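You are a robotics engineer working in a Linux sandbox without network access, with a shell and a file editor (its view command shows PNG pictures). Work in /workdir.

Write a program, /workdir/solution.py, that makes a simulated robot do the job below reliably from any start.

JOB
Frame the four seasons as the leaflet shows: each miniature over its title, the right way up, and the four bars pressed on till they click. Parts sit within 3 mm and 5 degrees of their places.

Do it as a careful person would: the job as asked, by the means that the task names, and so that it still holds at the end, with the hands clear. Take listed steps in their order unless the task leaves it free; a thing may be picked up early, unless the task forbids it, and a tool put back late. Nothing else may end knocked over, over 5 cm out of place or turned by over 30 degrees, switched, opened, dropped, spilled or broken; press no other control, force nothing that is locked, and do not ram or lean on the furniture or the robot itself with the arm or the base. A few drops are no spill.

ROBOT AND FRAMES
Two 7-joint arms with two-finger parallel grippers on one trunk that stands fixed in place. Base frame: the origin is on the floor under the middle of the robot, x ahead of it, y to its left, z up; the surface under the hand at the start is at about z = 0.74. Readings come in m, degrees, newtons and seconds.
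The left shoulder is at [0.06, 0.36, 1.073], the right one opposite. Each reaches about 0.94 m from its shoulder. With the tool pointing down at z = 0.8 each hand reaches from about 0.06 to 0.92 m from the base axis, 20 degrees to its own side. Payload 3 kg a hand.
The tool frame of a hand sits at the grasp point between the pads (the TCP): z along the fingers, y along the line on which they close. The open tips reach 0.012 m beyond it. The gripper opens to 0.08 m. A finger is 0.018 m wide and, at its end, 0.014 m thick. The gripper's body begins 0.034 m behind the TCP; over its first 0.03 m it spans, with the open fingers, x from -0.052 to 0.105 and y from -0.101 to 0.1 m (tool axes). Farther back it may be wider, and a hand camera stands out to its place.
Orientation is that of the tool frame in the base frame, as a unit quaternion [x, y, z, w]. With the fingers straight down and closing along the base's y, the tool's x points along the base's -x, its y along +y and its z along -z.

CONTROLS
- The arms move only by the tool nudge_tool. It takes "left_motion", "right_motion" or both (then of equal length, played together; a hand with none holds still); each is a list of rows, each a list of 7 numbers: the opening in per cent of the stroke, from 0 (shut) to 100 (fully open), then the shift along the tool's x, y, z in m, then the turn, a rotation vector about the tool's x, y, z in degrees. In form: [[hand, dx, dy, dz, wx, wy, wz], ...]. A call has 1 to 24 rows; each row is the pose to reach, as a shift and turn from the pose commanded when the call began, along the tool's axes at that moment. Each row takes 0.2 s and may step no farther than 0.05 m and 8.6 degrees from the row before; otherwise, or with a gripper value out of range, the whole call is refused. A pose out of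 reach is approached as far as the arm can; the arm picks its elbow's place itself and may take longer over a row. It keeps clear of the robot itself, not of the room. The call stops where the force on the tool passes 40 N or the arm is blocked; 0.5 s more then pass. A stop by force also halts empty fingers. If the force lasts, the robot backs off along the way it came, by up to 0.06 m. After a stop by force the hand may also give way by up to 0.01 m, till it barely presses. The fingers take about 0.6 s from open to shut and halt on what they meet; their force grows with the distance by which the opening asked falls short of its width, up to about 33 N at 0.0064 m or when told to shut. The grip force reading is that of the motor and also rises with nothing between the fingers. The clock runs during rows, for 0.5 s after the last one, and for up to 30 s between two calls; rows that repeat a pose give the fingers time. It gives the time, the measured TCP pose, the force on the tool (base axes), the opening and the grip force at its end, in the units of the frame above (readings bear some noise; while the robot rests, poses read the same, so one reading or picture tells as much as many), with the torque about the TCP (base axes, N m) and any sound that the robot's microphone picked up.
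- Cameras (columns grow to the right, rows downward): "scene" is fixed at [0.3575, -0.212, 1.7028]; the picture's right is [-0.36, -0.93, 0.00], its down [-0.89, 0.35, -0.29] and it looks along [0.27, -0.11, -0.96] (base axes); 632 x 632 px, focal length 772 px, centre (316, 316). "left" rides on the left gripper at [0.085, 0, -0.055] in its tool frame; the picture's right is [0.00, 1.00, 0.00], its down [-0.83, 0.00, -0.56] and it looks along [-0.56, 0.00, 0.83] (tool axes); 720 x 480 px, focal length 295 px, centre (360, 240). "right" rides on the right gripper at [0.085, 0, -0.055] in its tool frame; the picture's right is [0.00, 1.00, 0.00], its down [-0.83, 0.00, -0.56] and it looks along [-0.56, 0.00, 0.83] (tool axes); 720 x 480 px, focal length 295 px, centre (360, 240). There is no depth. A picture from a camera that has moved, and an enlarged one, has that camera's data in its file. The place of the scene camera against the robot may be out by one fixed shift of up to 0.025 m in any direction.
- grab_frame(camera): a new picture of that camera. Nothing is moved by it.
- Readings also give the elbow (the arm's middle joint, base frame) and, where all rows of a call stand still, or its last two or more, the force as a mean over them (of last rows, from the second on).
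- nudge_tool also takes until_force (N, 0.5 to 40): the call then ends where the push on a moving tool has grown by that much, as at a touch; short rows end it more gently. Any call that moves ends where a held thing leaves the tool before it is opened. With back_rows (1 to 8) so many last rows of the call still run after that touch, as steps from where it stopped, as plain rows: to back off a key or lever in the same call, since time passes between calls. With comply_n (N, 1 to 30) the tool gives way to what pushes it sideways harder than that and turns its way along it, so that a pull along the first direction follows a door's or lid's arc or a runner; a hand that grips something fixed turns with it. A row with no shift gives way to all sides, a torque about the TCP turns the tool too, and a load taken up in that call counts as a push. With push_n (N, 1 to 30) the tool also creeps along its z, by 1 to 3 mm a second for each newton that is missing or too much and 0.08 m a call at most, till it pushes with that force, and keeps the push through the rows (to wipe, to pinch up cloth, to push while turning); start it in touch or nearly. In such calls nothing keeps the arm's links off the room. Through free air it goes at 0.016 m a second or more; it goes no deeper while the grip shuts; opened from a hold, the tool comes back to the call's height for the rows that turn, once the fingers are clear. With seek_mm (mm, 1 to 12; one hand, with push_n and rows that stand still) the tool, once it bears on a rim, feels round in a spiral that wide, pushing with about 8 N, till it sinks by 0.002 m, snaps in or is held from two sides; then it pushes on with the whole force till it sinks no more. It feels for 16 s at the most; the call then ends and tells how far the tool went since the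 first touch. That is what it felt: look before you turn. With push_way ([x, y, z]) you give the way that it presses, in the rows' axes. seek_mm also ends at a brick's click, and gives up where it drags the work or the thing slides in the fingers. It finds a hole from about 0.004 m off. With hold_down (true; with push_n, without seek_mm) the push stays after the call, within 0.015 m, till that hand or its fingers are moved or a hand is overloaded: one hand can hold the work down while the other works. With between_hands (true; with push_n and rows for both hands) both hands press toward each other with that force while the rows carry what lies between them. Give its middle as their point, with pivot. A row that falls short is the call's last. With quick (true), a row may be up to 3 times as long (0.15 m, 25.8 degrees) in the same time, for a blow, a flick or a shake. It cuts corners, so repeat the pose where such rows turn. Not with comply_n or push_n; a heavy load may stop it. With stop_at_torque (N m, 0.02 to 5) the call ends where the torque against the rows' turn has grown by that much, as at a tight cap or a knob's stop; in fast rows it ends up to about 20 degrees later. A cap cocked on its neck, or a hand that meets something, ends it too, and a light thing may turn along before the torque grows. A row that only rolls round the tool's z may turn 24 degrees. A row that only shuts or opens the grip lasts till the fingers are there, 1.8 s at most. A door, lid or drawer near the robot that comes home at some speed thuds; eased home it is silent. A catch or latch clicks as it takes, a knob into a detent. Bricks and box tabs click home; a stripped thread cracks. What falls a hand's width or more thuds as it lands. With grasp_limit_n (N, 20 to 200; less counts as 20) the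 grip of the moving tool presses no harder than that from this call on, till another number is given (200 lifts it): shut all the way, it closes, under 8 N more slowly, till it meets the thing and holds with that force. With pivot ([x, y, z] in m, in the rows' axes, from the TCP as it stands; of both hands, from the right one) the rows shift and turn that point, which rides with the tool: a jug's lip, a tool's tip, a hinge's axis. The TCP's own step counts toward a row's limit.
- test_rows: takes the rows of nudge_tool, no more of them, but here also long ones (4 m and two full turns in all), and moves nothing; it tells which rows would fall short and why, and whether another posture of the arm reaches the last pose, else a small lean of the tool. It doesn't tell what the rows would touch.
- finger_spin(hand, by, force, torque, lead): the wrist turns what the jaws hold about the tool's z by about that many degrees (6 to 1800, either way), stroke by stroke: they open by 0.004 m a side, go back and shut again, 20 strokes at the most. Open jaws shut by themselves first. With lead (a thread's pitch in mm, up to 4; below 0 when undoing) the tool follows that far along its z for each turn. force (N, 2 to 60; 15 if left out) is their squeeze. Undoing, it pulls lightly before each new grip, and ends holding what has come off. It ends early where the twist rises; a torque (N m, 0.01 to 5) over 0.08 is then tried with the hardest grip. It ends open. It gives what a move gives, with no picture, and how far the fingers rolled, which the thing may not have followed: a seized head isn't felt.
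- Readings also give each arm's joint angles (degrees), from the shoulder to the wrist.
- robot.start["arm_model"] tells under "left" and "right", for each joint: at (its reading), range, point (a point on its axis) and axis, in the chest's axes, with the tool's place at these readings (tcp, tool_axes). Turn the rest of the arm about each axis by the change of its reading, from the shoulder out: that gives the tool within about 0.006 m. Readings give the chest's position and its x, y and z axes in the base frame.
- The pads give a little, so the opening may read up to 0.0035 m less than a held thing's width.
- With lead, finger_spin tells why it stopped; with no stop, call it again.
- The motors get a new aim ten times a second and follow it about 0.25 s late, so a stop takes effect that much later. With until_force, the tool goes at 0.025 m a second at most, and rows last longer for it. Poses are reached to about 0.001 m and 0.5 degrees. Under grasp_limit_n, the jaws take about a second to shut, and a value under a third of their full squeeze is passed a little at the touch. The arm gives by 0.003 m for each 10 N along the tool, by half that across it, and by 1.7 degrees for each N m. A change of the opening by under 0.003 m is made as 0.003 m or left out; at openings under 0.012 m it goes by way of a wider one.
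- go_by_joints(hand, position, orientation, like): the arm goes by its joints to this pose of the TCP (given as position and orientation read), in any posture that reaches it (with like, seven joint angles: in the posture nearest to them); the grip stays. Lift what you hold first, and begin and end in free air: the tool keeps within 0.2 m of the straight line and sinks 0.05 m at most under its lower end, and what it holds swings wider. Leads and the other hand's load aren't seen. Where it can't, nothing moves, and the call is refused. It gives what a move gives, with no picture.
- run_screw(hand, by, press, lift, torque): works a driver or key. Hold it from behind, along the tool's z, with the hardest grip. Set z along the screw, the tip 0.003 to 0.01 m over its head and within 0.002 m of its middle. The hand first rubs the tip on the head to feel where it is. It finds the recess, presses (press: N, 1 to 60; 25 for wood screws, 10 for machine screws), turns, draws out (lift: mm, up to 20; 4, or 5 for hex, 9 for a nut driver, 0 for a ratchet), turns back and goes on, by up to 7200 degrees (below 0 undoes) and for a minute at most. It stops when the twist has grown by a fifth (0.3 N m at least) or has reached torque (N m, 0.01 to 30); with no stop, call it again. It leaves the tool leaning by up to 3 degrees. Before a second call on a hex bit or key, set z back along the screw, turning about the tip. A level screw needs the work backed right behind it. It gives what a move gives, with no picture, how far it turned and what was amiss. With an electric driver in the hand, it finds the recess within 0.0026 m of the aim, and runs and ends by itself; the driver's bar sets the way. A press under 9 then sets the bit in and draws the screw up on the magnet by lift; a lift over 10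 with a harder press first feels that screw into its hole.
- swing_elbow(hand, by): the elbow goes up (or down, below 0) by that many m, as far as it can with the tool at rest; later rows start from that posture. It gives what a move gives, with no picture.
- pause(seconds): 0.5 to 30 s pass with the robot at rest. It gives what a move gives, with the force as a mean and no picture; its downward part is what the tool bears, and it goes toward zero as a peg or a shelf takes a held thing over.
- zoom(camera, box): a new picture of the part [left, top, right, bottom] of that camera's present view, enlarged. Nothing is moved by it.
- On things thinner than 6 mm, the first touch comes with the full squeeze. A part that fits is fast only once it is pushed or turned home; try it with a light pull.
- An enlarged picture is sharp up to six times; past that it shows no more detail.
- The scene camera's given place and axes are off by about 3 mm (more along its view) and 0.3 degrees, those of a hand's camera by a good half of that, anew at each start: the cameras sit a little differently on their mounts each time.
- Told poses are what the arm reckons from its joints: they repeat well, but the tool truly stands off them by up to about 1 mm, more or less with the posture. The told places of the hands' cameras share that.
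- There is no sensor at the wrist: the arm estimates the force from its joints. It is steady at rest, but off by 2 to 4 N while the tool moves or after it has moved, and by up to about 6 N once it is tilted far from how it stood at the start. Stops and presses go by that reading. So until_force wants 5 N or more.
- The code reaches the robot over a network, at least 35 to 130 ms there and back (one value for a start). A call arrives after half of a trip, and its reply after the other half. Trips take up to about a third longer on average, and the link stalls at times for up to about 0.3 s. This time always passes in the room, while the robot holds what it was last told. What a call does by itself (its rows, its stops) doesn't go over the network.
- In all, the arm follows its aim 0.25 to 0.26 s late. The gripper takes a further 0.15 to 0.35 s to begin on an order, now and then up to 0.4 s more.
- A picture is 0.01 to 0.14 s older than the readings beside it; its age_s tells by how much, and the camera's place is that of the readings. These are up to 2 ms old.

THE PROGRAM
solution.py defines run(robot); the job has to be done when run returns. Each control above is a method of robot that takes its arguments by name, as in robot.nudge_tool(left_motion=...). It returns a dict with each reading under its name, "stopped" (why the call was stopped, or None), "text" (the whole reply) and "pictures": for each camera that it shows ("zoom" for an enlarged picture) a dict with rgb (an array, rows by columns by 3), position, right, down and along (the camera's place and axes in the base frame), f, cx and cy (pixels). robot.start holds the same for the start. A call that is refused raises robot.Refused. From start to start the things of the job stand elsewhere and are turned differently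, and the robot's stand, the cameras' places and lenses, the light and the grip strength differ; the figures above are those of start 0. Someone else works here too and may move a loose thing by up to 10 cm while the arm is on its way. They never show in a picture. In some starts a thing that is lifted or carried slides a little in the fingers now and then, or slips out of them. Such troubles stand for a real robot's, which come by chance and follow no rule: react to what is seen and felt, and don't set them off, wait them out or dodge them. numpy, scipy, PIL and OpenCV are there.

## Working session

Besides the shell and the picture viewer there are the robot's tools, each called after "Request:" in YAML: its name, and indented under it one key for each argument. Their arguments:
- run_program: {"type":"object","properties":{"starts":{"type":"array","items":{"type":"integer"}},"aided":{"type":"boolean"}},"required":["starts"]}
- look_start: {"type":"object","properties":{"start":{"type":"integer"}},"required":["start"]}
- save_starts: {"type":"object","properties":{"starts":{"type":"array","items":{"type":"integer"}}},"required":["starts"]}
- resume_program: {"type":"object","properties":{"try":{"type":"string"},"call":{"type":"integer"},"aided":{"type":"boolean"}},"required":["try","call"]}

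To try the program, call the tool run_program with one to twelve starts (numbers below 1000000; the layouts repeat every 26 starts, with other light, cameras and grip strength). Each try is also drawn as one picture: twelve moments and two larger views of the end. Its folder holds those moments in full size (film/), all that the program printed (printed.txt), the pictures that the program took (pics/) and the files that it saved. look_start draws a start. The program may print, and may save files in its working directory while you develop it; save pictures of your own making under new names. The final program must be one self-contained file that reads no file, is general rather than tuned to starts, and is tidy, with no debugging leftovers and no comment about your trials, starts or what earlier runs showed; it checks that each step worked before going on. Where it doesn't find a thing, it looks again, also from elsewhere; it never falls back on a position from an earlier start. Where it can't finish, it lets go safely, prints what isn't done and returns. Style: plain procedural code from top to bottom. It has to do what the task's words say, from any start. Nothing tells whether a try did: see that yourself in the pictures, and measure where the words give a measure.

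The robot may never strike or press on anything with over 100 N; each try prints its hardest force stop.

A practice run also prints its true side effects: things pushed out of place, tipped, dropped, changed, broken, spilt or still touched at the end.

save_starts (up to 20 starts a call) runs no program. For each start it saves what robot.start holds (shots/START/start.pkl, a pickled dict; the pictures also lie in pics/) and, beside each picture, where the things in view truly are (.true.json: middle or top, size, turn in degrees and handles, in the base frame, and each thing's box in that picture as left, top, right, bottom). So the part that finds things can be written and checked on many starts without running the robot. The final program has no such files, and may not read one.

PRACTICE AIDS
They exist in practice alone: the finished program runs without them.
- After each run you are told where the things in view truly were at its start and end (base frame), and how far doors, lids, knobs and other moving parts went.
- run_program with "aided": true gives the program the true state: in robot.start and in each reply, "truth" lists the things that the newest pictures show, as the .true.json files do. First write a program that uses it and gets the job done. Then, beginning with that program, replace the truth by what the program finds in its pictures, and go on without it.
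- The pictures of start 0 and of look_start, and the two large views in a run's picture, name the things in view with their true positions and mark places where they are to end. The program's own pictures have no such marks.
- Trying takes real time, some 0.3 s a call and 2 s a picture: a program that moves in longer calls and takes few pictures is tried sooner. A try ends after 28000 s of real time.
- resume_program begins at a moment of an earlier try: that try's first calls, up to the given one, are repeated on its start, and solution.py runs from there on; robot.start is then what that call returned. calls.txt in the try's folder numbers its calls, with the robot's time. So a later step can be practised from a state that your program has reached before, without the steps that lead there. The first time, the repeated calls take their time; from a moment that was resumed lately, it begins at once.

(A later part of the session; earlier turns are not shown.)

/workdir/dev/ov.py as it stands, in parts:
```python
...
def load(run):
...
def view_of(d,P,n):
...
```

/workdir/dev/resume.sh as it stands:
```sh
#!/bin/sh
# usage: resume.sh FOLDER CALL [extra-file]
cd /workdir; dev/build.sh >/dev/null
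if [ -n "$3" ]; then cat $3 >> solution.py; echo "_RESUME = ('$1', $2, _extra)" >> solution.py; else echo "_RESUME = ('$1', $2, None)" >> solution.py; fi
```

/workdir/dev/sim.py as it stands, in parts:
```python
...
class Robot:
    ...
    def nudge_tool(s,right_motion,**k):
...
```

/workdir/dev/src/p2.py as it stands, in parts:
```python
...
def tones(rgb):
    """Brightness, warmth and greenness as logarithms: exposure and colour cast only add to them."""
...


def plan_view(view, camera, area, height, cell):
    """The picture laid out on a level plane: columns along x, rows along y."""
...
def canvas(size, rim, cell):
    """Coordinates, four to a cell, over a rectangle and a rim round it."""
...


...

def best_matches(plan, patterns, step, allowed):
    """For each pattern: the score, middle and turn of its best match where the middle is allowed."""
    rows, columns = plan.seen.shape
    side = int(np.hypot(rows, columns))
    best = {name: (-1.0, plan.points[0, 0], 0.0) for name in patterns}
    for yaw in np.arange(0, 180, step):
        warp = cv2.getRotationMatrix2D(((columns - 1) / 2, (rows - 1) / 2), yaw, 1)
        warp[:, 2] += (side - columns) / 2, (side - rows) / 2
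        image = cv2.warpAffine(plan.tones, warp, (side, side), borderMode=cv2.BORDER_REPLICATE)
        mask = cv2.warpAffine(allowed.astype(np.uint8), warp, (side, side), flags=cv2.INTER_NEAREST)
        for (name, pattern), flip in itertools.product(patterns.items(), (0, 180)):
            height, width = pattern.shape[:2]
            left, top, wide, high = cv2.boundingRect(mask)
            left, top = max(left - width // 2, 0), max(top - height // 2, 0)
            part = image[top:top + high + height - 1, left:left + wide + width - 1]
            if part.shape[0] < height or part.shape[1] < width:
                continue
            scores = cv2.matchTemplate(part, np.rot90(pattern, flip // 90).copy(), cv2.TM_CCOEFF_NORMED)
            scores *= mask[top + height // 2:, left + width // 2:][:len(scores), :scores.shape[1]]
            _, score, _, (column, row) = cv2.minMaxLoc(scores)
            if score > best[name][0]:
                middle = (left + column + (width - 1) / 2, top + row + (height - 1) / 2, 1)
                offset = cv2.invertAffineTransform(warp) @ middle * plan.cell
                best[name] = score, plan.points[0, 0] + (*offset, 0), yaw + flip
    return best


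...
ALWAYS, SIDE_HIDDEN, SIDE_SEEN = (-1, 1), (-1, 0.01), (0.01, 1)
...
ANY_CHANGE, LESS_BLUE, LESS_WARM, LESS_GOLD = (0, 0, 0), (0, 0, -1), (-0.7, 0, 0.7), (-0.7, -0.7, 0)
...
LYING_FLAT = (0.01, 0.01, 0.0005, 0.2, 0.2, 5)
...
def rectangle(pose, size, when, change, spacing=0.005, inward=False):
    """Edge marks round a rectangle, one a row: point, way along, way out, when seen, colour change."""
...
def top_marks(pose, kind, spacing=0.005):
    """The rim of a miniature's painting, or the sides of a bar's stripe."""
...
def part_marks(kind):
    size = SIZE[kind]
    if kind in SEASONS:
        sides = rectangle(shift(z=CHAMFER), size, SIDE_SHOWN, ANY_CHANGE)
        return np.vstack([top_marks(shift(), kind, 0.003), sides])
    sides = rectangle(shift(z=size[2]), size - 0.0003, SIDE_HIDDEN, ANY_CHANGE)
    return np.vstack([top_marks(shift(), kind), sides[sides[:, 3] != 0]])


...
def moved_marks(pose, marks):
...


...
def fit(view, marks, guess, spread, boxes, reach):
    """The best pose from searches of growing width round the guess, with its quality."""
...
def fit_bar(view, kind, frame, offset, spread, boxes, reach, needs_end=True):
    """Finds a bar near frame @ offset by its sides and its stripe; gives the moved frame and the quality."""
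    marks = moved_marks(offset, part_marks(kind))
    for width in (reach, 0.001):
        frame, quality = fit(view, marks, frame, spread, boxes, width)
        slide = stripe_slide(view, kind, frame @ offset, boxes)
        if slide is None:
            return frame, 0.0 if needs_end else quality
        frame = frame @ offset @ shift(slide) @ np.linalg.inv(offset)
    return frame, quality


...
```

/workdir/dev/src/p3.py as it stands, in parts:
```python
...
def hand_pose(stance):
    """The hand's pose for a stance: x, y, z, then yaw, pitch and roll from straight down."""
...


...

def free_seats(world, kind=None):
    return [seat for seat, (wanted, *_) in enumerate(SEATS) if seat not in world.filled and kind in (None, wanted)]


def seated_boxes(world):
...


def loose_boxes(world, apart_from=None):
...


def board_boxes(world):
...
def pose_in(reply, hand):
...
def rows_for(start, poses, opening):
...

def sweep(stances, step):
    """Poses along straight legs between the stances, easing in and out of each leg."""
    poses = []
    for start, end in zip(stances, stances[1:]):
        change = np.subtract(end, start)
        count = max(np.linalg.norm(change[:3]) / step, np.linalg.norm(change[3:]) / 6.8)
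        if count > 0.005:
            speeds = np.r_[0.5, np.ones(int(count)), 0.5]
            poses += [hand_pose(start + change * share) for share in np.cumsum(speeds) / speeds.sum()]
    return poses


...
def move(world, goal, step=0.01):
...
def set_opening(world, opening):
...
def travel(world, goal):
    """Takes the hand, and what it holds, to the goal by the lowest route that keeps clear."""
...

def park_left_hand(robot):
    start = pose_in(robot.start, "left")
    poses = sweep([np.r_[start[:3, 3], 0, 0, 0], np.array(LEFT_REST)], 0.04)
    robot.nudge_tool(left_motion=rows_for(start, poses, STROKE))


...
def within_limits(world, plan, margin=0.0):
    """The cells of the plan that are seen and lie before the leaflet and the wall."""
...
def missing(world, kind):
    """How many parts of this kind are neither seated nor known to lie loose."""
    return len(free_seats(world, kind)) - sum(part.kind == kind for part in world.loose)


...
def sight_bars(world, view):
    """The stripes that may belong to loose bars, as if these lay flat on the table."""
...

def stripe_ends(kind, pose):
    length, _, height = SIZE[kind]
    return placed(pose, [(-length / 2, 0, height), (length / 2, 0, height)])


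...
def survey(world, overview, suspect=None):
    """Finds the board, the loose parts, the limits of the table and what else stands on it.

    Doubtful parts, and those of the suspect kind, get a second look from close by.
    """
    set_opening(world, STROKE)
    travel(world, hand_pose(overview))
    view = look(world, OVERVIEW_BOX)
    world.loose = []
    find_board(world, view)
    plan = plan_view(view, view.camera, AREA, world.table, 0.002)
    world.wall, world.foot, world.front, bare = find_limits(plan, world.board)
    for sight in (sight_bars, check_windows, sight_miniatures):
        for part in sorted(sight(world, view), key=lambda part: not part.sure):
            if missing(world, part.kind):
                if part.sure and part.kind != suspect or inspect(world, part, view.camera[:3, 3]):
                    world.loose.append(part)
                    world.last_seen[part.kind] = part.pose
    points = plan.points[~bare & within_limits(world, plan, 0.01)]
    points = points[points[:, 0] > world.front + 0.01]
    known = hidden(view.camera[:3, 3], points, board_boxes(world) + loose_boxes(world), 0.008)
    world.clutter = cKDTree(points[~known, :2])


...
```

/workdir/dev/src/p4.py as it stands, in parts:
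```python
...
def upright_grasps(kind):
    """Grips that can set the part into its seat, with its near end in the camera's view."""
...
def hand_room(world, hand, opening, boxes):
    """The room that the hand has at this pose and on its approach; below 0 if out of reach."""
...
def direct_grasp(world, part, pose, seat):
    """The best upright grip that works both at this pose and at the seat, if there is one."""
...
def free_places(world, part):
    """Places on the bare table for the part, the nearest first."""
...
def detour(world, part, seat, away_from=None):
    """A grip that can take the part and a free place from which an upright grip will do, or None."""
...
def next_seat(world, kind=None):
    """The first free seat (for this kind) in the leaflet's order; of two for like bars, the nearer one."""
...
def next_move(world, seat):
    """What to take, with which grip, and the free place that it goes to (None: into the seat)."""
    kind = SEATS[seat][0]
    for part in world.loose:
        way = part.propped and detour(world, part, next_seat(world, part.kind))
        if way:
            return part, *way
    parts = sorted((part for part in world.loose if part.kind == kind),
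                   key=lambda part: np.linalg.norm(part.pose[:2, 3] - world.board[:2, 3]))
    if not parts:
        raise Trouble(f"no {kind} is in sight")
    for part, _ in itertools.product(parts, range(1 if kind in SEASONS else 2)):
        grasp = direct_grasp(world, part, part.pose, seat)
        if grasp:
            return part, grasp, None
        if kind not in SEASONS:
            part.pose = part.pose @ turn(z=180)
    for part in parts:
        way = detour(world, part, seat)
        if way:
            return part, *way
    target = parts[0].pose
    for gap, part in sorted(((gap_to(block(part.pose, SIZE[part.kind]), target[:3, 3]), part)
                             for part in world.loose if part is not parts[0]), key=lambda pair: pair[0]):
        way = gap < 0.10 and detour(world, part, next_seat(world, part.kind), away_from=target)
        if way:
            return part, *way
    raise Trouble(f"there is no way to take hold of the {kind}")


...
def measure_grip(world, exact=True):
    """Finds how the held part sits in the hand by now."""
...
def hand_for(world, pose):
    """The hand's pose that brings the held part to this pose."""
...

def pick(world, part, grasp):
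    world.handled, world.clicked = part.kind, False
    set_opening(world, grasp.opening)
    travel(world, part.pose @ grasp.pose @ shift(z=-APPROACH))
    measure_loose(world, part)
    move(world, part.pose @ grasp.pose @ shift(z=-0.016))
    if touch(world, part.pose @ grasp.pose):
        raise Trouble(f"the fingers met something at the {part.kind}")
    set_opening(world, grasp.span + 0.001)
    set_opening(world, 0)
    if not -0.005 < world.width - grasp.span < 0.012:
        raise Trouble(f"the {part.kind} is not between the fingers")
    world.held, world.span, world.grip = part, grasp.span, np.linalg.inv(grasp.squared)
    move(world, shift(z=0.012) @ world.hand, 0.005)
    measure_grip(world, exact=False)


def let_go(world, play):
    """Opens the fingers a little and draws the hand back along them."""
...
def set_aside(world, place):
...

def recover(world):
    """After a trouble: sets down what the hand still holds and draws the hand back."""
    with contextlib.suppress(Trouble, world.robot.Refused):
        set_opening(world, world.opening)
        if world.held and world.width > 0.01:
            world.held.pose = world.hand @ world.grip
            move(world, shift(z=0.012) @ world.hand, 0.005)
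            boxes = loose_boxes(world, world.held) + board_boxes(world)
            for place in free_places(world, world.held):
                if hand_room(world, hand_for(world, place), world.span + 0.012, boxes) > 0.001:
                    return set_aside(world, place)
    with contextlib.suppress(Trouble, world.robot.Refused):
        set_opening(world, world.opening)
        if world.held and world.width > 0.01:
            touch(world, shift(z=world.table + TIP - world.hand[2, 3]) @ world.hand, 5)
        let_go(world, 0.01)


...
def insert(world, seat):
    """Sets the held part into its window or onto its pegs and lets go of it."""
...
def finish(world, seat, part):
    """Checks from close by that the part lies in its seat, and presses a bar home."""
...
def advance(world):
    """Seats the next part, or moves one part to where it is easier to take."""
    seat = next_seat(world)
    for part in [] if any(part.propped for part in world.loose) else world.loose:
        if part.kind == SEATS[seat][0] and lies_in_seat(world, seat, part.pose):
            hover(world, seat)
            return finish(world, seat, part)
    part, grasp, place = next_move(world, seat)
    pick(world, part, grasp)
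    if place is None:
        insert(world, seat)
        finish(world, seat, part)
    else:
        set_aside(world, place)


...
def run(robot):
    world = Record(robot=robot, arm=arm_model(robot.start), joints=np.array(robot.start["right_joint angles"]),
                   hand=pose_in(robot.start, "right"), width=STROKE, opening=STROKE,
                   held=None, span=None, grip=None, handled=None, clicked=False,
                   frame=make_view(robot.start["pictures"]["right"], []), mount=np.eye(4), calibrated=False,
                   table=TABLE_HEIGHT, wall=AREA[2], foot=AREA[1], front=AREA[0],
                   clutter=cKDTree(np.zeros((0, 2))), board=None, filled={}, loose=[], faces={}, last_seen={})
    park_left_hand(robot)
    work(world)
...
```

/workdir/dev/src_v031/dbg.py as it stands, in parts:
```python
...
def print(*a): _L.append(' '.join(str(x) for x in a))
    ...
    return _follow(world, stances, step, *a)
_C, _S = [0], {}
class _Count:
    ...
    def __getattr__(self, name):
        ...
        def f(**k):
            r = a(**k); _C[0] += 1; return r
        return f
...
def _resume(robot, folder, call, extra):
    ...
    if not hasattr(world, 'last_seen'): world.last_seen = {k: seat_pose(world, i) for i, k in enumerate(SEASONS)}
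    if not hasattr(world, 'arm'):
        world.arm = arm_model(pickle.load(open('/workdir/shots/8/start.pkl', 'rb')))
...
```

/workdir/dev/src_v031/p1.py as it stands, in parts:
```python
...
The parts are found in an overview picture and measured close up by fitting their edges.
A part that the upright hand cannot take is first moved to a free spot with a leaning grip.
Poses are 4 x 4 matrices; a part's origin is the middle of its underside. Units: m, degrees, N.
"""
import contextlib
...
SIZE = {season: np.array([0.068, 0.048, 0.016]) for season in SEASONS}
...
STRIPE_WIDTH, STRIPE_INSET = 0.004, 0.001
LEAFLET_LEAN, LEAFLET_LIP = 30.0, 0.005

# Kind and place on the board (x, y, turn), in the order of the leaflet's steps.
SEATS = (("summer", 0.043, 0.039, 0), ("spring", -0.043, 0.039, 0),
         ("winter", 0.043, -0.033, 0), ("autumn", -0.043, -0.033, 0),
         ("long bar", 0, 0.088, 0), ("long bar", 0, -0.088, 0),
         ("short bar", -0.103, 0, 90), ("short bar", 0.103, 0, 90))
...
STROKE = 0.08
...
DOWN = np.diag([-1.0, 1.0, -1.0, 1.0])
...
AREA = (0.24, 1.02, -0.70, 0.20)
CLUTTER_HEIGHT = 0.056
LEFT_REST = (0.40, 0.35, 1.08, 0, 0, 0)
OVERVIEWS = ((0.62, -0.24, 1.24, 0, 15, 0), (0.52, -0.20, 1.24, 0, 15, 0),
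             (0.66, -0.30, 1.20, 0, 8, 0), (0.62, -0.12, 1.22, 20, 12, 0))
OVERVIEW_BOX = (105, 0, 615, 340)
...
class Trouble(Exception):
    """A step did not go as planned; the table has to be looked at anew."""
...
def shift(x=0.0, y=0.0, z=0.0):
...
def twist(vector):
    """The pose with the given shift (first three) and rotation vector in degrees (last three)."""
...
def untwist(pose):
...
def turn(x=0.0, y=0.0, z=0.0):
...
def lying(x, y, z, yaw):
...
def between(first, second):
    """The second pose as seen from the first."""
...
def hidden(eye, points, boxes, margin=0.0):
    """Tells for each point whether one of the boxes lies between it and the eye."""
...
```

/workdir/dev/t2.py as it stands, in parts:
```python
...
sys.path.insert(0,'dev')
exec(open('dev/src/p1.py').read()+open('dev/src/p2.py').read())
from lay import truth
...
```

View /workdir/dev/a.png

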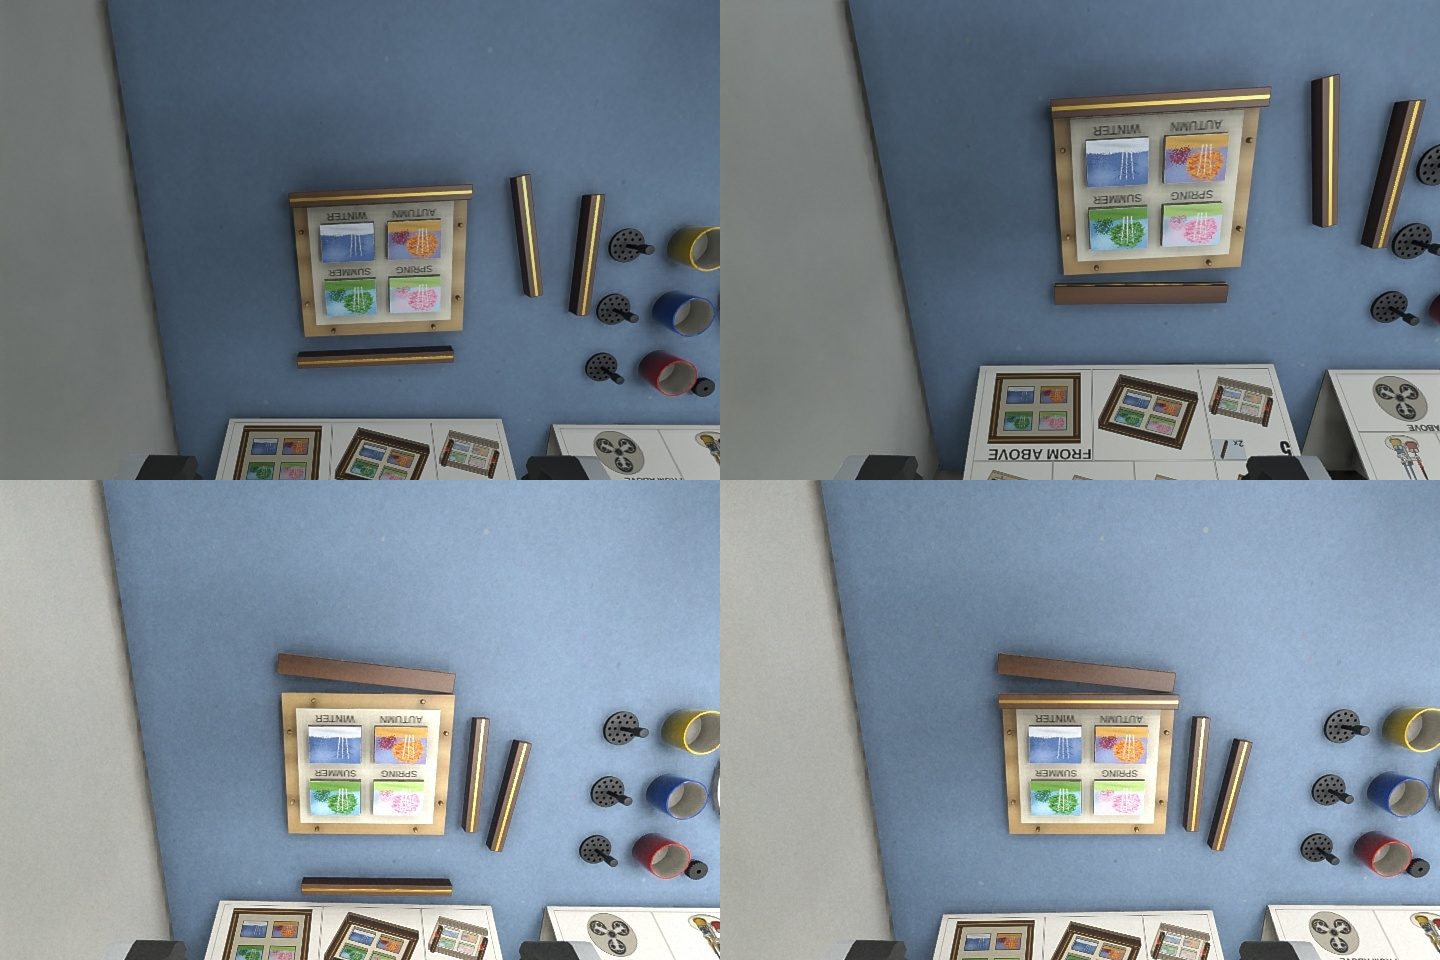

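```bash
cd /workdir; python - <<'EOF'
def edit(p, *pairs):
    s=open(p).read()
    for a,b in pairs:
        assert s.count(a)==1,(p,a,s.count(a))
        s=s.replace(a,b)
    open(p,'w').write(s)
edit('dev/src/p1.py',
('''LEAFLET_LEAN, LEAFLET_LIP = 30.0, 0.005
''','''LEAFLET_LEAN, LEAFLET_LIP = 30.0, 0.005

# A bar that lies on its side counts as a kind of its own until it is rolled upright.
UPRIGHT = {"fallen long bar": "long bar", "fallen short bar": "short bar"}
SIZE.update({fallen: SIZE[kind][[0, 2, 1]] for fallen, kind in UPRIGHT.items()})
'''),
('''LEFT_REST = (0.40, 0.35, 1.08, 0, 0, 0)
''','''LEFT_REST = (0.40, 0.35, 1.08, 0, 0, 0)
HANDOVER = (0.45, -0.18, 0.92, 90)
'''),
('''A part that the upright hand cannot take is first moved to a free spot with a leaning grip.
''','''A part that the upright hand cannot take is first moved to a free spot with a leaning grip.
A bar that has fallen onto its side is rolled upright with the help of the left hand.
'''))
edit('dev/src/p2.py',
('''        return np.vstack([top_marks(shift(), kind, 0.003), sides])
''','''        return np.vstack([top_marks(shift(), kind, 0.003), sides])
    if kind in UPRIGHT:
        return rectangle(shift(z=size[2]), size - 0.0003, ALWAYS, ANY_CHANGE, 0.004)
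'''),
('''    marks = moved_marks(offset, part_marks(kind))
''','''    marks = moved_marks(offset, part_marks(kind))
    if kind in UPRIGHT:
        return fit(view, marks, frame, spread, boxes, reach)
'''),
('''def best_matches(''','''def strip_pattern(kind, cell):
    x, y = canvas(SIZE[kind], 0.008, cell)
    return np.float32((abs(x) < SIZE[kind][0] / 2) & (abs(y) < SIZE[kind][1] / 2))[2::4, 2::4]


def best_matches('''))
edit('dev/src/p3.py',
('''def free_seats(world, kind=None):
    return [seat for seat, (wanted, *_) in enumerate(SEATS) if seat not in world.filled and kind in (None, wanted)]
''','''def free_seats(world, kind=None):
    return [seat for seat, (wanted, *_) in enumerate(SEATS)
            if seat not in world.filled and UPRIGHT.get(kind, kind) in (None, wanted)]
'''),
('''def park_left_hand(robot):
    start = pose_in(robot.start, "left")
    poses = sweep([np.r_[start[:3, 3], 0, 0, 0], np.array(LEFT_REST)], 0.04)
    robot.nudge_tool(left_motion=rows_for(start, poses, STROKE))
''','''def move_left(world, goal, opening, step=0.03):
    """Moves the left hand straight to the goal; gives its opening there."""
    change = untwist(between(world.left, goal))
    poses = [world.left @ twist(change * share) for share in shares(change, step)] + [goal] * 4
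    while poses:
        rows, poses = poses[:24], poses[24:]
        reply = world.robot.nudge_tool(left_motion=rows_for(world.left, rows, opening))
        world.left = pose_in(reply, "left") if reply["stopped"] else rows[-1]
        if reply["stopped"]:
            raise Trouble(f"the left hand was stopped: {reply['stopped']}")
    return reply["left_gripper_width"]
'''),
('''def sweep(stances, step):
    """Poses along straight legs between the stances, easing in and out of each leg."""
    poses = []
    for start, end in zip(stances, stances[1:]):
        change = np.subtract(end, start)
        count = max(np.linalg.norm(change[:3]) / step, np.linalg.norm(change[3:]) / 6.8)
        if count > 0.005:
            speeds = np.r_[0.5, np.ones(int(count)), 0.5]
            poses += [hand_pose(start + change * share) for share in np.cumsum(speeds) / speeds.sum()]
    return poses
''','''def shares(change, step):
    """How much of a shift and turn is made by each row, easing in and out."""
    count = max(np.linalg.norm(change[:3]) / step, np.linalg.norm(change[3:]) / 6.8)
    speeds = np.r_[0.5, np.ones(int(count)), 0.5]
    return np.cumsum(speeds) / speeds.sum() if count > 0.005 else []


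def sweep(stances, step):
    """Poses along straight legs between the stances."""
    return [hand_pose(start + (end - start) * share)
            for start, end in zip(stances, stances[1:]) for share in shares(end - start, step)]
'''),
('''    return len(free_seats(world, kind)) - sum(part.kind == kind for part in world.loose)
''','''    seats = free_seats(world, kind)
    return len(seats) and len(seats) - sum(free_seats(world, part.kind) == seats for part in world.loose)
'''),
('''def stripe_ends(kind, pose):''','''def sight_fallen_bars(world, view):
    """Brown strips that may be missing bars on their sides, as if these lay flat on the table."""
    for kind in (kind for kind in UPRIGHT if missing(world, kind)):
        plan = plan_view(view, view.camera, AREA, world.table + SIZE[kind][2], 0.002)
        brown = within_limits(world, plan)
        brightness, warmth, greenness = (plan.tones[brown] - np.median(plan.tones[brown], axis=0)).T
        known = hidden(view.camera[:3, 3], plan.points[brown], seated_boxes(world) + loose_boxes(world), 0.001)
        brown[brown] = (brightness < 0) & (warmth > 0.2) & (greenness < 0.04) & ~known
        plan.tones = np.float32(brown)
        score, middle, yaw = best_matches(plan, {kind: strip_pattern(kind, plan.cell)}, 2, brown)[kind]
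        if score > 0.5:
            guess = lying(*middle[:2], world.table, yaw)
            pose, quality = fit_bar(view, kind, guess, np.eye(4), LYING_FLAT, [], 0.004)
            yield Record(kind=kind, pose=pose if quality > 0.6 else guess, sure=False, propped=False)


def stripe_ends(kind, pose):'''),
("(sight_bars, check_windows, sight_miniatures)","(sight_bars, sight_fallen_bars, check_windows, sight_miniatures)"))
edit('dev/src/p4.py',
('''    for part in world.loose:
        way = part.propped and detour(world, part, next_seat(world, part.kind))
        if way:
            return part, *way
''','''    for part in world.loose:
        if part.propped or part.kind in UPRIGHT:
            grasp = not part.propped and direct_grasp(world, part, part.pose, next_seat(world, part.kind))
            way = (grasp, None) if grasp else detour(world, part, next_seat(world, part.kind))
            if way:
                return part, *way
'''),
('''and the free place that it goes to (None: into the seat)."""''','''and the free place that it has to go to first, if any."""'''),
('''def pick(world, part, grasp):
    world.handled''','''def take_hold(world, part, grasp):
    world.handled'''),
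('''    world.held, world.span, world.grip = part, grasp.span, np.linalg.inv(grasp.squared)
''','''    world.held, world.span, world.grip = part, grasp.span, np.linalg.inv(grasp.squared)


def pick(world, part, grasp):
    take_hold(world, part, grasp)
'''),
('''def recover(world):
    """After a trouble: sets down what the hand still holds and draws the hand back."""
    with contextlib.suppress(Trouble, world.robot.Refused):
        set_opening(world, world.opening)
        if world.held and world.width > 0.01:
            world.held.pose = world.hand @ world.grip
            move(world, shift(z=0.012) @ world.hand, 0.005)
            boxes = loose_boxes(world, world.held) + board_boxes(world)
            for place in free_places(world, world.held):
                if hand_room(world, hand_for(world, place), world.span + 0.012, boxes) > 0.001:
                    return set_aside(world, place)
''','''def put_down(world):
    """Sets the held part down on the nearest free place."""
    world.held.pose = world.hand @ world.grip
    boxes = loose_boxes(world, world.held) + board_boxes(world)
    for place in free_places(world, world.held):
        if hand_room(world, hand_for(world, place), world.span + 0.012, boxes) > 0.001:
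            return set_aside(world, place)
    raise Trouble(f"there is no free place for the {world.held.kind}")


def take_back(world, part, middle, chuck):
    """Lets the left hand roll the bar until its stripe is on top, and takes it with the right one."""
    fallen, upright = part.kind, UPRIGHT[part.kind]
    for roll, part.kind in ((90, upright), (-90, upright), (0, fallen)):
        move_left(world, chuck, 0)
        move_left(world, chuck @ turn(z=roll), 0)
        part.pose, part.propped = middle @ shift(z=-SIZE[part.kind][2] / 2), True
        with contextlib.suppress(Trouble):
            return take_hold(world, part, upright_grasps(part.kind)[0])
        set_opening(world, 0.04)
        move(world, middle @ DOWN @ shift(z=-0.06))
    raise Trouble(f"the {upright} could not be taken from the left hand")


def roll_upright(world):
    """Hands the held, fallen bar end first to the left hand, and gets it back upright."""
    part, (length, width, height) = world.held, SIZE[world.held.kind]
    if world.grip[0, 0] > 0:
        world.grip = world.grip @ turn(z=180)
    travel(world, hand_for(world, lying(*HANDOVER)))
    measure_grip(world, exact=False)
    middle = world.hand @ world.grip @ shift(z=height / 2)
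    chuck = middle @ shift(length / 2 - 0.008) @ turn(y=90) @ DOWN
    try:
        move_left(world, chuck @ shift(z=-0.06), 0.05)
        move_left(world, chuck, 0.05, 0.008)
        move_left(world, chuck, width + 0.004)
        if abs(move_left(world, chuck, 0) - width) > 0.005:
            raise Trouble(f"the left hand missed the {part.kind}")
        let_go(world, 0.015)
        take_back(world, part, middle, chuck)
    finally:
        move_left(world, world.left, 0.05)
        move_left(world, world.left @ shift(z=-0.06), 0.05)
        move_left(world, chuck @ shift(z=-0.08), 0.05)
        move_left(world, hand_pose(LEFT_REST), STROKE)
    measure_grip(world, exact=False)


def recover(world):
    """After a trouble: sets down what the hand still holds and draws the hand back."""
    with contextlib.suppress(Trouble, world.robot.Refused):
        set_opening(world, world.opening)
        if world.held and world.width > 0.01:
            move(world, shift(z=0.012) @ world.hand, 0.005)
            return put_down(world)
'''),
('''    if place is None:
        insert(world, seat)
        finish(world, seat, part)
    else:
        set_aside(world, place)
''','''    if place is not None:
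        set_aside(world, place)
    elif part.kind in UPRIGHT:
        roll_upright(world)
        put_down(world)
    else:
        insert(world, seat)
        finish(world, seat, part)
'''),
('''hand=pose_in(robot.start, "right"), width=STROKE''','''hand=pose_in(robot.start, "right"), left=pose_in(robot.start, "left"), width=STROKE'''),
("    park_left_hand(robot)\n","    move_left(world, hand_pose(LEFT_REST), STROKE, 0.04)\n"))
edit('dev/src/dbg.py',
("    if not hasattr(world, 'arm'):","    if not hasattr(world, 'left'): world.left = hand_pose(LEFT_REST)\n    if not hasattr(world, 'arm'):"),
("_C, _S = [0], {}","""_ml = move_left
def move_left(world, goal, opening, *a):
    w = _ml(world, goal, opening, *a); r = _LAST[0]
    print(f"  left w={w} off={untwist(between(goal, pose_in(r, 'left'))) * _K} F={r['left_ft_force']} q={np.round(r['left_joint angles']).astype(int)}")
    return w
_C, _S, _LAST = [0], {}, [None]"""),
("r = a(**k); _C[0] += 1","r = _LAST[0] = a(**k); _C[0] += 1"))
EOF
cat > dev/t27.py <<'EOF'
import sys,pickle,glob
exec(open('/workdir/dev/ov.py').read().split("if __name__")[0])
for run,ns in (('030_start18',(79,85,92,94,97)),('026_start5',(13,18,35,37,39,41))):
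    d,P,F=load(run); S=pickle.load(open(d+'/S.pkl','rb')); w=Record(**pickle.loads(S[max(k for k in S if k!='frame')][2]))
    for n in ns:
        v,p=view_of(d,P,n); w.filled=p['filled']; w.board=p['board']; w.loose=[]; w.foot=.87
        w.loose=[q for q in sight_bars(w,v) if q.sure]
        bm=best_matches
        def best_matches(*a):
            r=bm(*a); print('   ',{k:round(x[0],2) for k,x in r.items()},end=''); return r
        fb=fit_bar
        def fit_bar(*a):
            r=fb(*a); print(' q',round(r[1],2),end=''); return r
        print([(q.kind,untwist(q.pose)[[0,1,5]]*(1e3,1e3,1)) for q in sight_fallen_bars(w,v)],run,n); best_matches=bm; fit_bar=fb
EOF
python dev/t27.py
```

```text
[] 030_start18 79
[] 030_start18 85
    {'fallen long bar': 0.91} q 0.95[('fallen long bar', array([ 769.5 , -221.7 ,   90.25]))] 030_start18 92
    {'fallen long bar': 0.89} q 1.0[('fallen long bar', array([ 768.57, -222.31,   90.18]))] 030_start18 94
    {'fallen long bar': 0.86} q 0.98[('fallen long bar', array([ 769.36, -222.57,   90.26]))] 030_start18 97
    {'fallen long bar': 0.87} q 0.95    {'fallen short bar': 0.85} q 0.85[('fallen long bar', array([ 550.53, -231.23,   84.36])), ('fallen short bar', array([ 547.19, -264.8 ,   84.45]))] 026_start5 13
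    {'fallen long bar': 0.87} q 0.95    {'fallen short bar': 0.85} q 0.75[('fallen long bar', array([ 550.51, -232.85,   84.32])), ('fallen short bar', array([ 547.24, -265.27,   84.44]))] 026_start5 18
    {'fallen long bar': 0.9} q 0.9[('fallen long bar', array([ 549.86, -232.61,   84.38]))] 026_start5 35
    {'fallen long bar': 0.79} q 0.76[('fallen long bar', array([ 550.2 , -231.72,   84.01]))] 026_start5 37
    {'fallen long bar': 0.93} q 0.95[('fallen long bar', array([ 550.54, -230.84,   84.28]))] 026_start5 39
    {'fallen long bar': 0.88} q 1.0[('fallen long bar', array([ 549.98, -231.22,   84.3 ]))] 026_start5 41
```

```bash
cd /workdir; python - <<'EOF'
p='dev/src/p3.py'; s=open(p).read()
old=s[s.index('def sight_fallen_bars('):s.index('def stripe_ends(')]
new='''def sight_fallen_bars(world, view):
    """A brown strip that may be a missing bar on its side, as if this lay flat on the table."""
    patterns = {kind: strip_pattern(kind, 0.002) for kind in UPRIGHT if missing(world, kind)}
    if not patterns:
        return
    plan = plan_view(view, view.camera, AREA, world.table + SIZE["fallen long bar"][2], 0.002)
    brown = within_limits(world, plan)
    brightness, warmth, greenness = (plan.tones[brown] - np.median(plan.tones[brown], axis=0)).T
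    known = hidden(view.camera[:3, 3], plan.points[brown], seated_boxes(world) + loose_boxes(world), 0.001)
    brown[brown] = (brightness < 0) & (warmth > 0.2) & (greenness < 0.04) & ~known
    plan.tones = np.float32(brown)
    kind, (score, middle, yaw) = max(best_matches(plan, patterns, 2, brown).items(), key=lambda match: match[1][0])
    if score > 0.5:
        guess = lying(*middle[:2], world.table, yaw)
        pose, quality = fit_bar(view, kind, guess, np.eye(4), LYING_FLAT, [], 0.004)
        yield Record(kind=kind, pose=pose if quality > 0.6 else guess, sure=False, propped=False)


'''
open(p,'w').write(s.replace(old,new))
EOF
sed -i 's/x, y = canvas(SIZE\[kind\], 0.008, cell)/x, y = canvas(SIZE[kind], 0.02, cell)/' dev/src/p2.py; python dev/t27.py | cut -c1-170; dev/resume.sh 030_start18 382
```

```text
[] 030_start18 79
[] 030_start18 85
    {'fallen long bar': 0.92} q 0.95[('fallen long bar', array([ 769.5 , -221.7 ,   90.25]))] 030_start18 92
    {'fallen long bar': 0.9} q 1.0[('fallen long bar', array([ 768.57, -222.31,   90.18]))] 030_start18 94
    {'fallen long bar': 0.88} q 0.98[('fallen long bar', array([ 769.36, -222.57,   90.26]))] 030_start18 97
    {'fallen long bar': 0.9, 'fallen short bar': 0.84} q 0.95[('fallen long bar', array([ 550.53, -231.23,   84.36]))] 026_start5 13
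    {'fallen long bar': 0.9, 'fallen short bar': 0.83} q 0.95[('fallen long bar', array([ 550.51, -232.85,   84.32]))] 026_start5 18
    {'fallen long bar': 0.94} q 0.9[('fallen long bar', array([ 549.86, -232.61,   84.38]))] 026_start5 35
    {'fallen long bar': 0.83} q 0.74[('fallen long bar', array([ 550.29, -231.73,   83.92]))] 026_start5 37
    {'fallen long bar': 0.96} q 0.95[('fallen long bar', array([ 550.54, -230.84,   84.28]))] 026_start5 39
    {'fallen long bar': 0.91} q 1.0[('fallen long bar', array([ 549.98, -231.22,   84.3 ]))] 026_start5 41
```

Request:
resume_program:
  try: "030_start18"
  call: 382

```text
start 18: the program ran to its end; ended at 1148 s after 195 calls; force stops 0; side effects: none; picture: runs/032_start18/film.png
truly, at the start (base frame, m): frame backboard middle [0.641, -0.215, 0.752], turned -87.0 degrees; autumn miniature middle [0.464, -0.327, 0.748], turned -76.0 degrees; winter miniature middle [0.647, -0.376, 0.748], turned -173.0 degrees; spring miniature middle [0.751, -0.41, 0.748], turned 65.0 degrees; summer miniature middle [0.835, -0.378, 0.748], turned 98.0 degrees; long frame bar middle [0.801, -0.148, 0.752], turned -84.0 degrees; short frame bar middle [0.605, -0.024, 0.752], turned -76.0 degrees; long frame bar middle [0.853, -0.21, 0.752], turned -90.0 degrees; short frame bar middle [0.629, 0.057, 0.752], turned -87.0 degrees; rinsing grid middle [0.703, 0.112, 0.767], turned 90.0 degrees; rinsing grid middle [0.615, 0.112, 0.767], turned 90.0 degrees; rinsing grid middle [0.791, 0.112, 0.767], turned 90.0 degrees; blue rinsing cup middle [0.703, 0.195, 0.762], turned 90.0 degrees; yellow rinsing cup middle [0.615, 0.195, 0.762], turned 90.0 degrees; red rinsing cup middle [0.791, 0.195, 0.762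], turned 90.0 degrees; black thumb nut middle [0.82, 0.265, 0.748], turned 90.0 degrees
truly, at the end (base frame, m): frame backboard middle [0.641, -0.215, 0.752], turned -87.0 degrees; autumn miniature middle [0.607, -0.174, 0.762], turned -87.0 degrees; winter miniature middle [0.611, -0.26, 0.762], turned -87.0 degrees; spring miniature middle [0.678, -0.17, 0.762], turned -87.0 degrees; summer miniature middle [0.683, -0.256, 0.762], turned -87.0 degrees; long frame bar middle [0.553, -0.219, 0.766], turned -87.0 degrees; short frame bar middle [0.636, -0.112, 0.766], turned -87.0 degrees; long frame bar middle [0.729, -0.211, 0.766], turned 93.0 degrees; short frame bar middle [0.646, -0.318, 0.766], turned -87.0 degrees; yellow rinsing cup middle [0.615, 0.195, 0.762], turned 90.0 degrees; brush washer base middle [0.675, 0.35, 0.758], turned -90.0 degrees; red ringed brush middle [0.67, 0.483, 0.761], turned -90.0 degrees
Looking again: a move was stopped: stopped in row 4 (right hand): the held thing left the tool; the commanded pose is now the measured one.
END filled [0, 1, 2, 3, 5, 4, 6, 7] elbow [0.035, 67.2, 4.0] cpu 37
```

```bash
cd /workdir; head -75 runs/032_start18/log.txt | cut -c1-200
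```

```text
@382 survey
  bar sight_fallen_bars pic1 q=0.96 d=[ 1.39 -1.16  0.04  0.01 -0.    0.33]
  bar triangulate pic2 q=0.95 d=[-0.02  0.02 -0.3  -0.06 -0.02 -0.  ]
inspect [1.7s] fallen long bar found True sure False propped False (0.769,-0.223,0.7402,90) tilt 0.0 pic2
survey [6.3s] board (0.641,-0.214,0.7402,-87) wall -0.532 foot 0.875 front 0.344 clutter 1669 sho(0.605,-0.023,0.7402,14) sho(0.629,0.058,0.7402,3) fal(0.769,-0.223,0.7402,90)
next_move [1.3s] seat 4 fallen long bar [ 0.  0. 12.] place (0.799,-0.312,0.7402,90)
  bar measure_loose pic3 q=0.90 d=[-0.75 -0.9   0.5   0.03 -0.01 -0.35]
  grip fallen long bar pic4 edge q=0.90 w=0.0233 d=[-0.01 -0.14 -0.85  0.    0.34  0.05]
pick [0.3s] fallen long bar w=0.0233 stance [ 0.77 -0.22  0.77 90.1  -0.06 11.72] grip [-0.01 -0.14 -0.85  0.    0.34  0.05]
  grip fallen long bar pic5 edge q=0.98 w=0.0233 d=[-0.    0.02  0.47 -0.   -0.67 -0.01]
@403 survey
  bar sight_fallen_bars pic6 q=1.00 d=[ 0.26 -0.15 -0.1   0.04 -0.01  0.54]
  bar triangulate pic7 q=1.00 d=[ 0.07 -0.05  0.41 -0.    0.08  0.01]
inspect [1.7s] fallen long bar found True sure False propped False (0.798,-0.310,0.7402,91) tilt 0.0 pic7
survey [6.1s] board (0.641,-0.214,0.7402,-87) wall -0.532 foot 0.875 front 0.344 clutter 1661 sho(0.629,0.058,0.7402,3) sho(0.607,-0.023,0.7402,14) fal(0.798,-0.310,0.7402,91)
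next_move [0.0s] seat 4 fallen long bar [180.   0.   0.] place None
  bar measure_loose pic8 q=0.96 d=[ 1.46 -0.3  -0.1   0.   -0.07 -0.23]
  grip fallen long bar pic9 edge q=0.97 w=0.0233 d=[ 0.01  0.06  0.77 -0.    0.45  0.05]
pick [0.2s] fallen long bar w=0.0233 stance [  0.8   -0.31   0.77 -89.59   0.07   0.05] grip [ 0.01  0.06  0.77 -0.    0.45  0.05]
  tuck [ 72  19 -56 133  26  39 -36] -> [ 36  11 -20 134   6  36 -22] room 0.166 -> 0.106 z 0.901
  grip fallen long bar pic10 edge q=1.00 w=0.0233 d=[-0.   -0.04 -0.5   0.   -0.29  0.02]
  left w=0.0499 off=[-0.39 -0.55 -0.28  0.13 -0.2  -0.08] F=[-0.7, -1.0, -0.6] q=[ 25  20   0 139 113  81  20]
  left w=0.0499 off=[ 0.06 -0.63 -0.28  0.13 -0.2  -0.08] F=[-1.4, 1.5, 0.5] q=[ 31  23   1 133 120  77  21]
  left w=0.0281 off=[-0.04 -0.53 -0.28  0.19  0.2   0.21] F=[-1.8, 1.5, 0.8] q=[ 31  23   2 133 120  77  20]
  left w=0.0238 off=[-0.04  0.17 -0.08 -0.1   0.14  0.26] F=[-3.8, 1.9, 0.9] q=[ 31  23   2 133 120  78  20]
  left w=0.0238 off=[-0.04 -0.63 -0.08  0.19  0.09  0.21] F=[-1.2, 1.8, -0.1] q=[ 31  23   2 133 120  77  20]
  left w=0.0238 off=[-0.33  0.34  0.02 -0.02 -0.12 -0.14] F=[-2.5, 0.3, -0.2] q=[ 37  23  -5 134 121  79 -68]
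  tuck [ 38 -14 -13 148  -4  46 -62] -> [ 26 -13  -1 147   0  46 -66] room 0.035 -> 0.051 z 0.984
  bar measure_loose pic11 q=0.80 d=[ 3.   -1.67  0.41  0.01 -0.99  0.06]
  left w=0.0497 off=[-0.43  0.84  0.22 -0.02 -0.12 -0.14] F=[-3.0, -0.2, -0.9] q=[ 37  23  -5 134 121  79 -68]
  left w=0.0497 off=[-0.35 -0.01  0.02 -0.02 -0.12 -0.14] F=[-1.6, 1.4, 0.5] q=[ 33  20  -8 139 114  83 -69]
  left w=0.0497 off=[-0.74 -0.33  0.12 -0.1   0.14  0.26] F=[-1.5, -0.2, -0.3] q=[ 28  19  -5 140 111  84  20]
  left w=0.0797 off=[-0.5  -0.3   0.3   0.11  0.11 -0.11] F=[0.5, 0.0, -1.5] q=[ 12 -39 -10 153  -6  66   8]
  grip long bar pic12 edge q=0.92 w=0.0173 d=[-0.08 -0.    0.8   0.06  0.67  0.05]
  grip long bar pic13 edge q=0.88 w=0.0173 d=[-0.1  -0.03  0.1   0.06 -0.16 -0.02]
  t=909.5 row 9 (right hand): the force on the tool changed by as much as  [] F=[-0.8, -0.5, 0.5] w=0.0173
@457 survey
survey [3.3s] board (0.641,-0.214,0.7402,-87) wall -0.532 foot 0.875 front 0.344 clutter 1644 lon(0.497,-0.190,0.7402,-90) sho(0.629,0.059,0.7402,3) sho(0.604,-0.023,0.7402,14)
next_move [0.0s] seat 4 long bar [180.   0.   0.] place None
  bar measure_loose pic15 q=0.87 d=[ 1.46  1.04  0.45  0.    0.12 -0.12]
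  grip long bar pic16 edge q=0.86 w=0.0173 d=[-0.3  -0.02  0.47  0.1  -0.04  0.23]
pick [0.4s] long bar w=0.0173 stance [ 0.5  -0.22  0.78 90.08 -0.35 -0.13] grip [-0.3  -0.02  0.47  0.1  -0.04  0.23]
@469 insert
  grip long bar pic18 edge q=1.00 w=0.0173 d=[-0.62  0.02  1.32  0.02  5.1  -0.18]
  ERR [ 1.7  -0.37 12.42 -0.2  -5.48 -0.02]
  grip long bar pic20 edge q=1.00 w=0.0173 d=[ 0.02  0.01  0.11  0.   -0.16 -0.01]
  ERR [-0.59 -0.24 -0.35  0.24  0.42  0.17]
  t=954.1 row 11 (right hand): the force on the tool changed by as much as [] F=[-2.5, 0.6, 0.2] w=0.0173
  grip long bar pic21 edge q=1.00 w=0.0173 d=[ 0.02 -0.    0.17  0.08 -0.28  0.03]
  LOW [-0.06  0.34 -0.21  0.12  0.26  0.03]
  bar finish pic22 q=0.98 d=[-0.04 -0.08  0.46  0.01  0.46  0.  ]
SEATED [-0.04 -0.08  0.46  0.01  0.46  0.  ]
  t=968.1 row 23 (right hand): the force on the tool changed by as much as ['heard: snap'] F=[-1.4, 0.7, 0.6] w=0.0
  PRESS True [-0.54  0.29 -0.37]
@487 survey
  tuck [ 14  39  -1  94   1  46 -81] -> [ 38  44 -31  93  28  50 -96] room 0.112 -> 0.182 z 0.854
survey [2.9s] board (0.641,-0.214,0.7402,-87) wall -0.532 foot 0.875 front 0.344 clutter 1645 sho(0.631,0.059,0.7402,3) sho(0.606,-0.023,0.7402,14)
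next_move [0.0s] seat 6 short bar [0. 0. 0.] place None
  bar measure_loose pic24 q=0.94 d=[-1.77 -1.94  0.19 -0.02  0.18  0.03]
  grip short bar pic25 edge q=0.94 w=0.017 d=[-0.31 -0.05  1.27 -0.13 -0.13  0.09]
pick [0.2s] short bar w=0.017 stance [ 0.61 -0.02  0.78 13.91  0.07 -0.09] grip [-0.31 -0.05  1.27 -0.13 -0.13  0.09]
@508 insert
  grip short bar pic27 edge q=1.00 w=0.017 d=[ 0.   -0.02 -0.3   0.07  0.2  -0.01]
  ERR [-0.8   1.98  1.43 -0.2  -0.27 -0.07]
  t=1020.5 row 15 (right hand): the force on the tool changed by as much as [] F=[0.4, -0.7, 0.4] w=0.017
  grip short bar pic28 edge q=0.98 w=0.017 d=[ 0.06 -0.    0.26  0.02 -0.5   0.01]
  LOW [ 0.33  0.24  0.27  0.08 -0.29  0.12]
  bar finish pic29 q=0.93 d=[ 0.84  0.29 -0.85 -0.   -0.59 -0.13]
SEATED [ 0.84  0.29 -0.85 -0.   -0.59 -0.13]
  t=1034.0 row 22 (right hand): the force on the tool changed by as much as ['heard: snap'] F=[-1.3, -0.8, 4.3] w=0.0
  PRESS True [ 0.16 -0.11 -0.52]
@523 survey
survey [2.9s] board (0.641,-0.214,0.7402,-87) wall -0.532 foot 0.875 front 0.344 clutter 1638 sho(0.631,0.059,0.7402,3)
next_move [0.0s] seat 7 short bar [0. 0. 0.] place None
  bar measure_loose pic31 q=0.94 d=[-1.42 -2.13  0.1  -0.01  0.2   0.06]
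```

```bash
cd /workdir; sed -i 's/^HANDOVER = .*/HANDOVER = (0.48, -0.18, 0.91, 90)/' dev/src/p1.py; dev/resume.sh 026_start5 394; head -3 runs/026_start5/calls.txt | cut -c1-200; wc -l runs/026_start5/calls.txt
```

```text
1 2.8 s nudge_tool
2 4.2 s nudge_tool
3 7.4 s nudge_tool
453 runs/026_start5/calls.txt
```

Request:
resume_program:
  try: "026_start5"
  call: 394

```text
start 5: the program ran to its end; ended at 1155 s after 178 calls; force stops 0; side effects: none; picture: runs/033_start5/film.png
truly, at the start (base frame, m): frame backboard middle [0.671, -0.227, 0.752], turned -90.0 degrees; autumn miniature middle [0.508, -0.226, 0.748], turned 113.0 degrees; winter miniature middle [0.503, -0.43, 0.748], turned -114.0 degrees; spring miniature middle [0.719, -0.435, 0.748], turned 5.0 degrees; summer miniature middle [0.812, -0.444, 0.748], turned 89.0 degrees; long frame bar middle [0.81, -0.209, 0.752], turned -93.0 degrees; short frame bar middle [0.681, -0.079, 0.752], turned -90.0 degrees; long frame bar middle [0.853, -0.21, 0.752], turned -90.0 degrees; short frame bar middle [0.711, -0.03, 0.752], turned -98.0 degrees; rinsing grid middle [0.615, 0.112, 0.767], turned 90.0 degrees; rinsing grid middle [0.703, 0.112, 0.767], turned 90.0 degrees; yellow rinsing cup middle [0.615, 0.195, 0.762], turned 90.0 degrees; blue rinsing cup middle [0.703, 0.195, 0.762], turned 90.0 degrees; rinsing grid middle [0.791, 0.112, 0.767], turned 90.0 degrees; red rinsing cup middle [0.791, 0.195, 0.762], turned 90.0 degrees
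truly, at the end (base frame, m): frame backboard middle [0.671, -0.227, 0.752], turned -90.0 degrees; autumn miniature middle [0.638, -0.184, 0.762], turned -90.0 degrees; winter miniature middle [0.639, -0.27, 0.762], turned -90.0 degrees; spring miniature middle [0.71, -0.184, 0.762], turned -90.0 degrees; summer miniature middle [0.711, -0.27, 0.762], turned -90.0 degrees; long frame bar middle [0.759, -0.227, 0.766], turned 90.0 degrees; short frame bar middle [0.672, -0.33, 0.766], turned -90.0 degrees; long frame bar middle [0.558, -0.238, 0.749], turned -91.0 degrees; short frame bar middle [0.671, -0.124, 0.766], turned -90.0 degrees; yellow rinsing cup middle [0.615, 0.195, 0.762], turned 90.0 degrees; brush washer base middle [0.675, 0.35, 0.758], turned -90.0 degrees; red ringed brush middle [0.67, 0.483, 0.761], turned -90.0 degrees; yellow ringed brush middle [0.67, 0.514, 0.761], turned -90.0 degrees
Looking again: the hand fell short of its place.
Looking again: a move was stopped: stopped in row 5 (right hand): the held thing left the tool; the commanded pose is now the measured one.
END filled [0, 1, 2, 3, 5, 4, 7, 6] elbow [0.054, 59.8, 2.0] cpu 40
```

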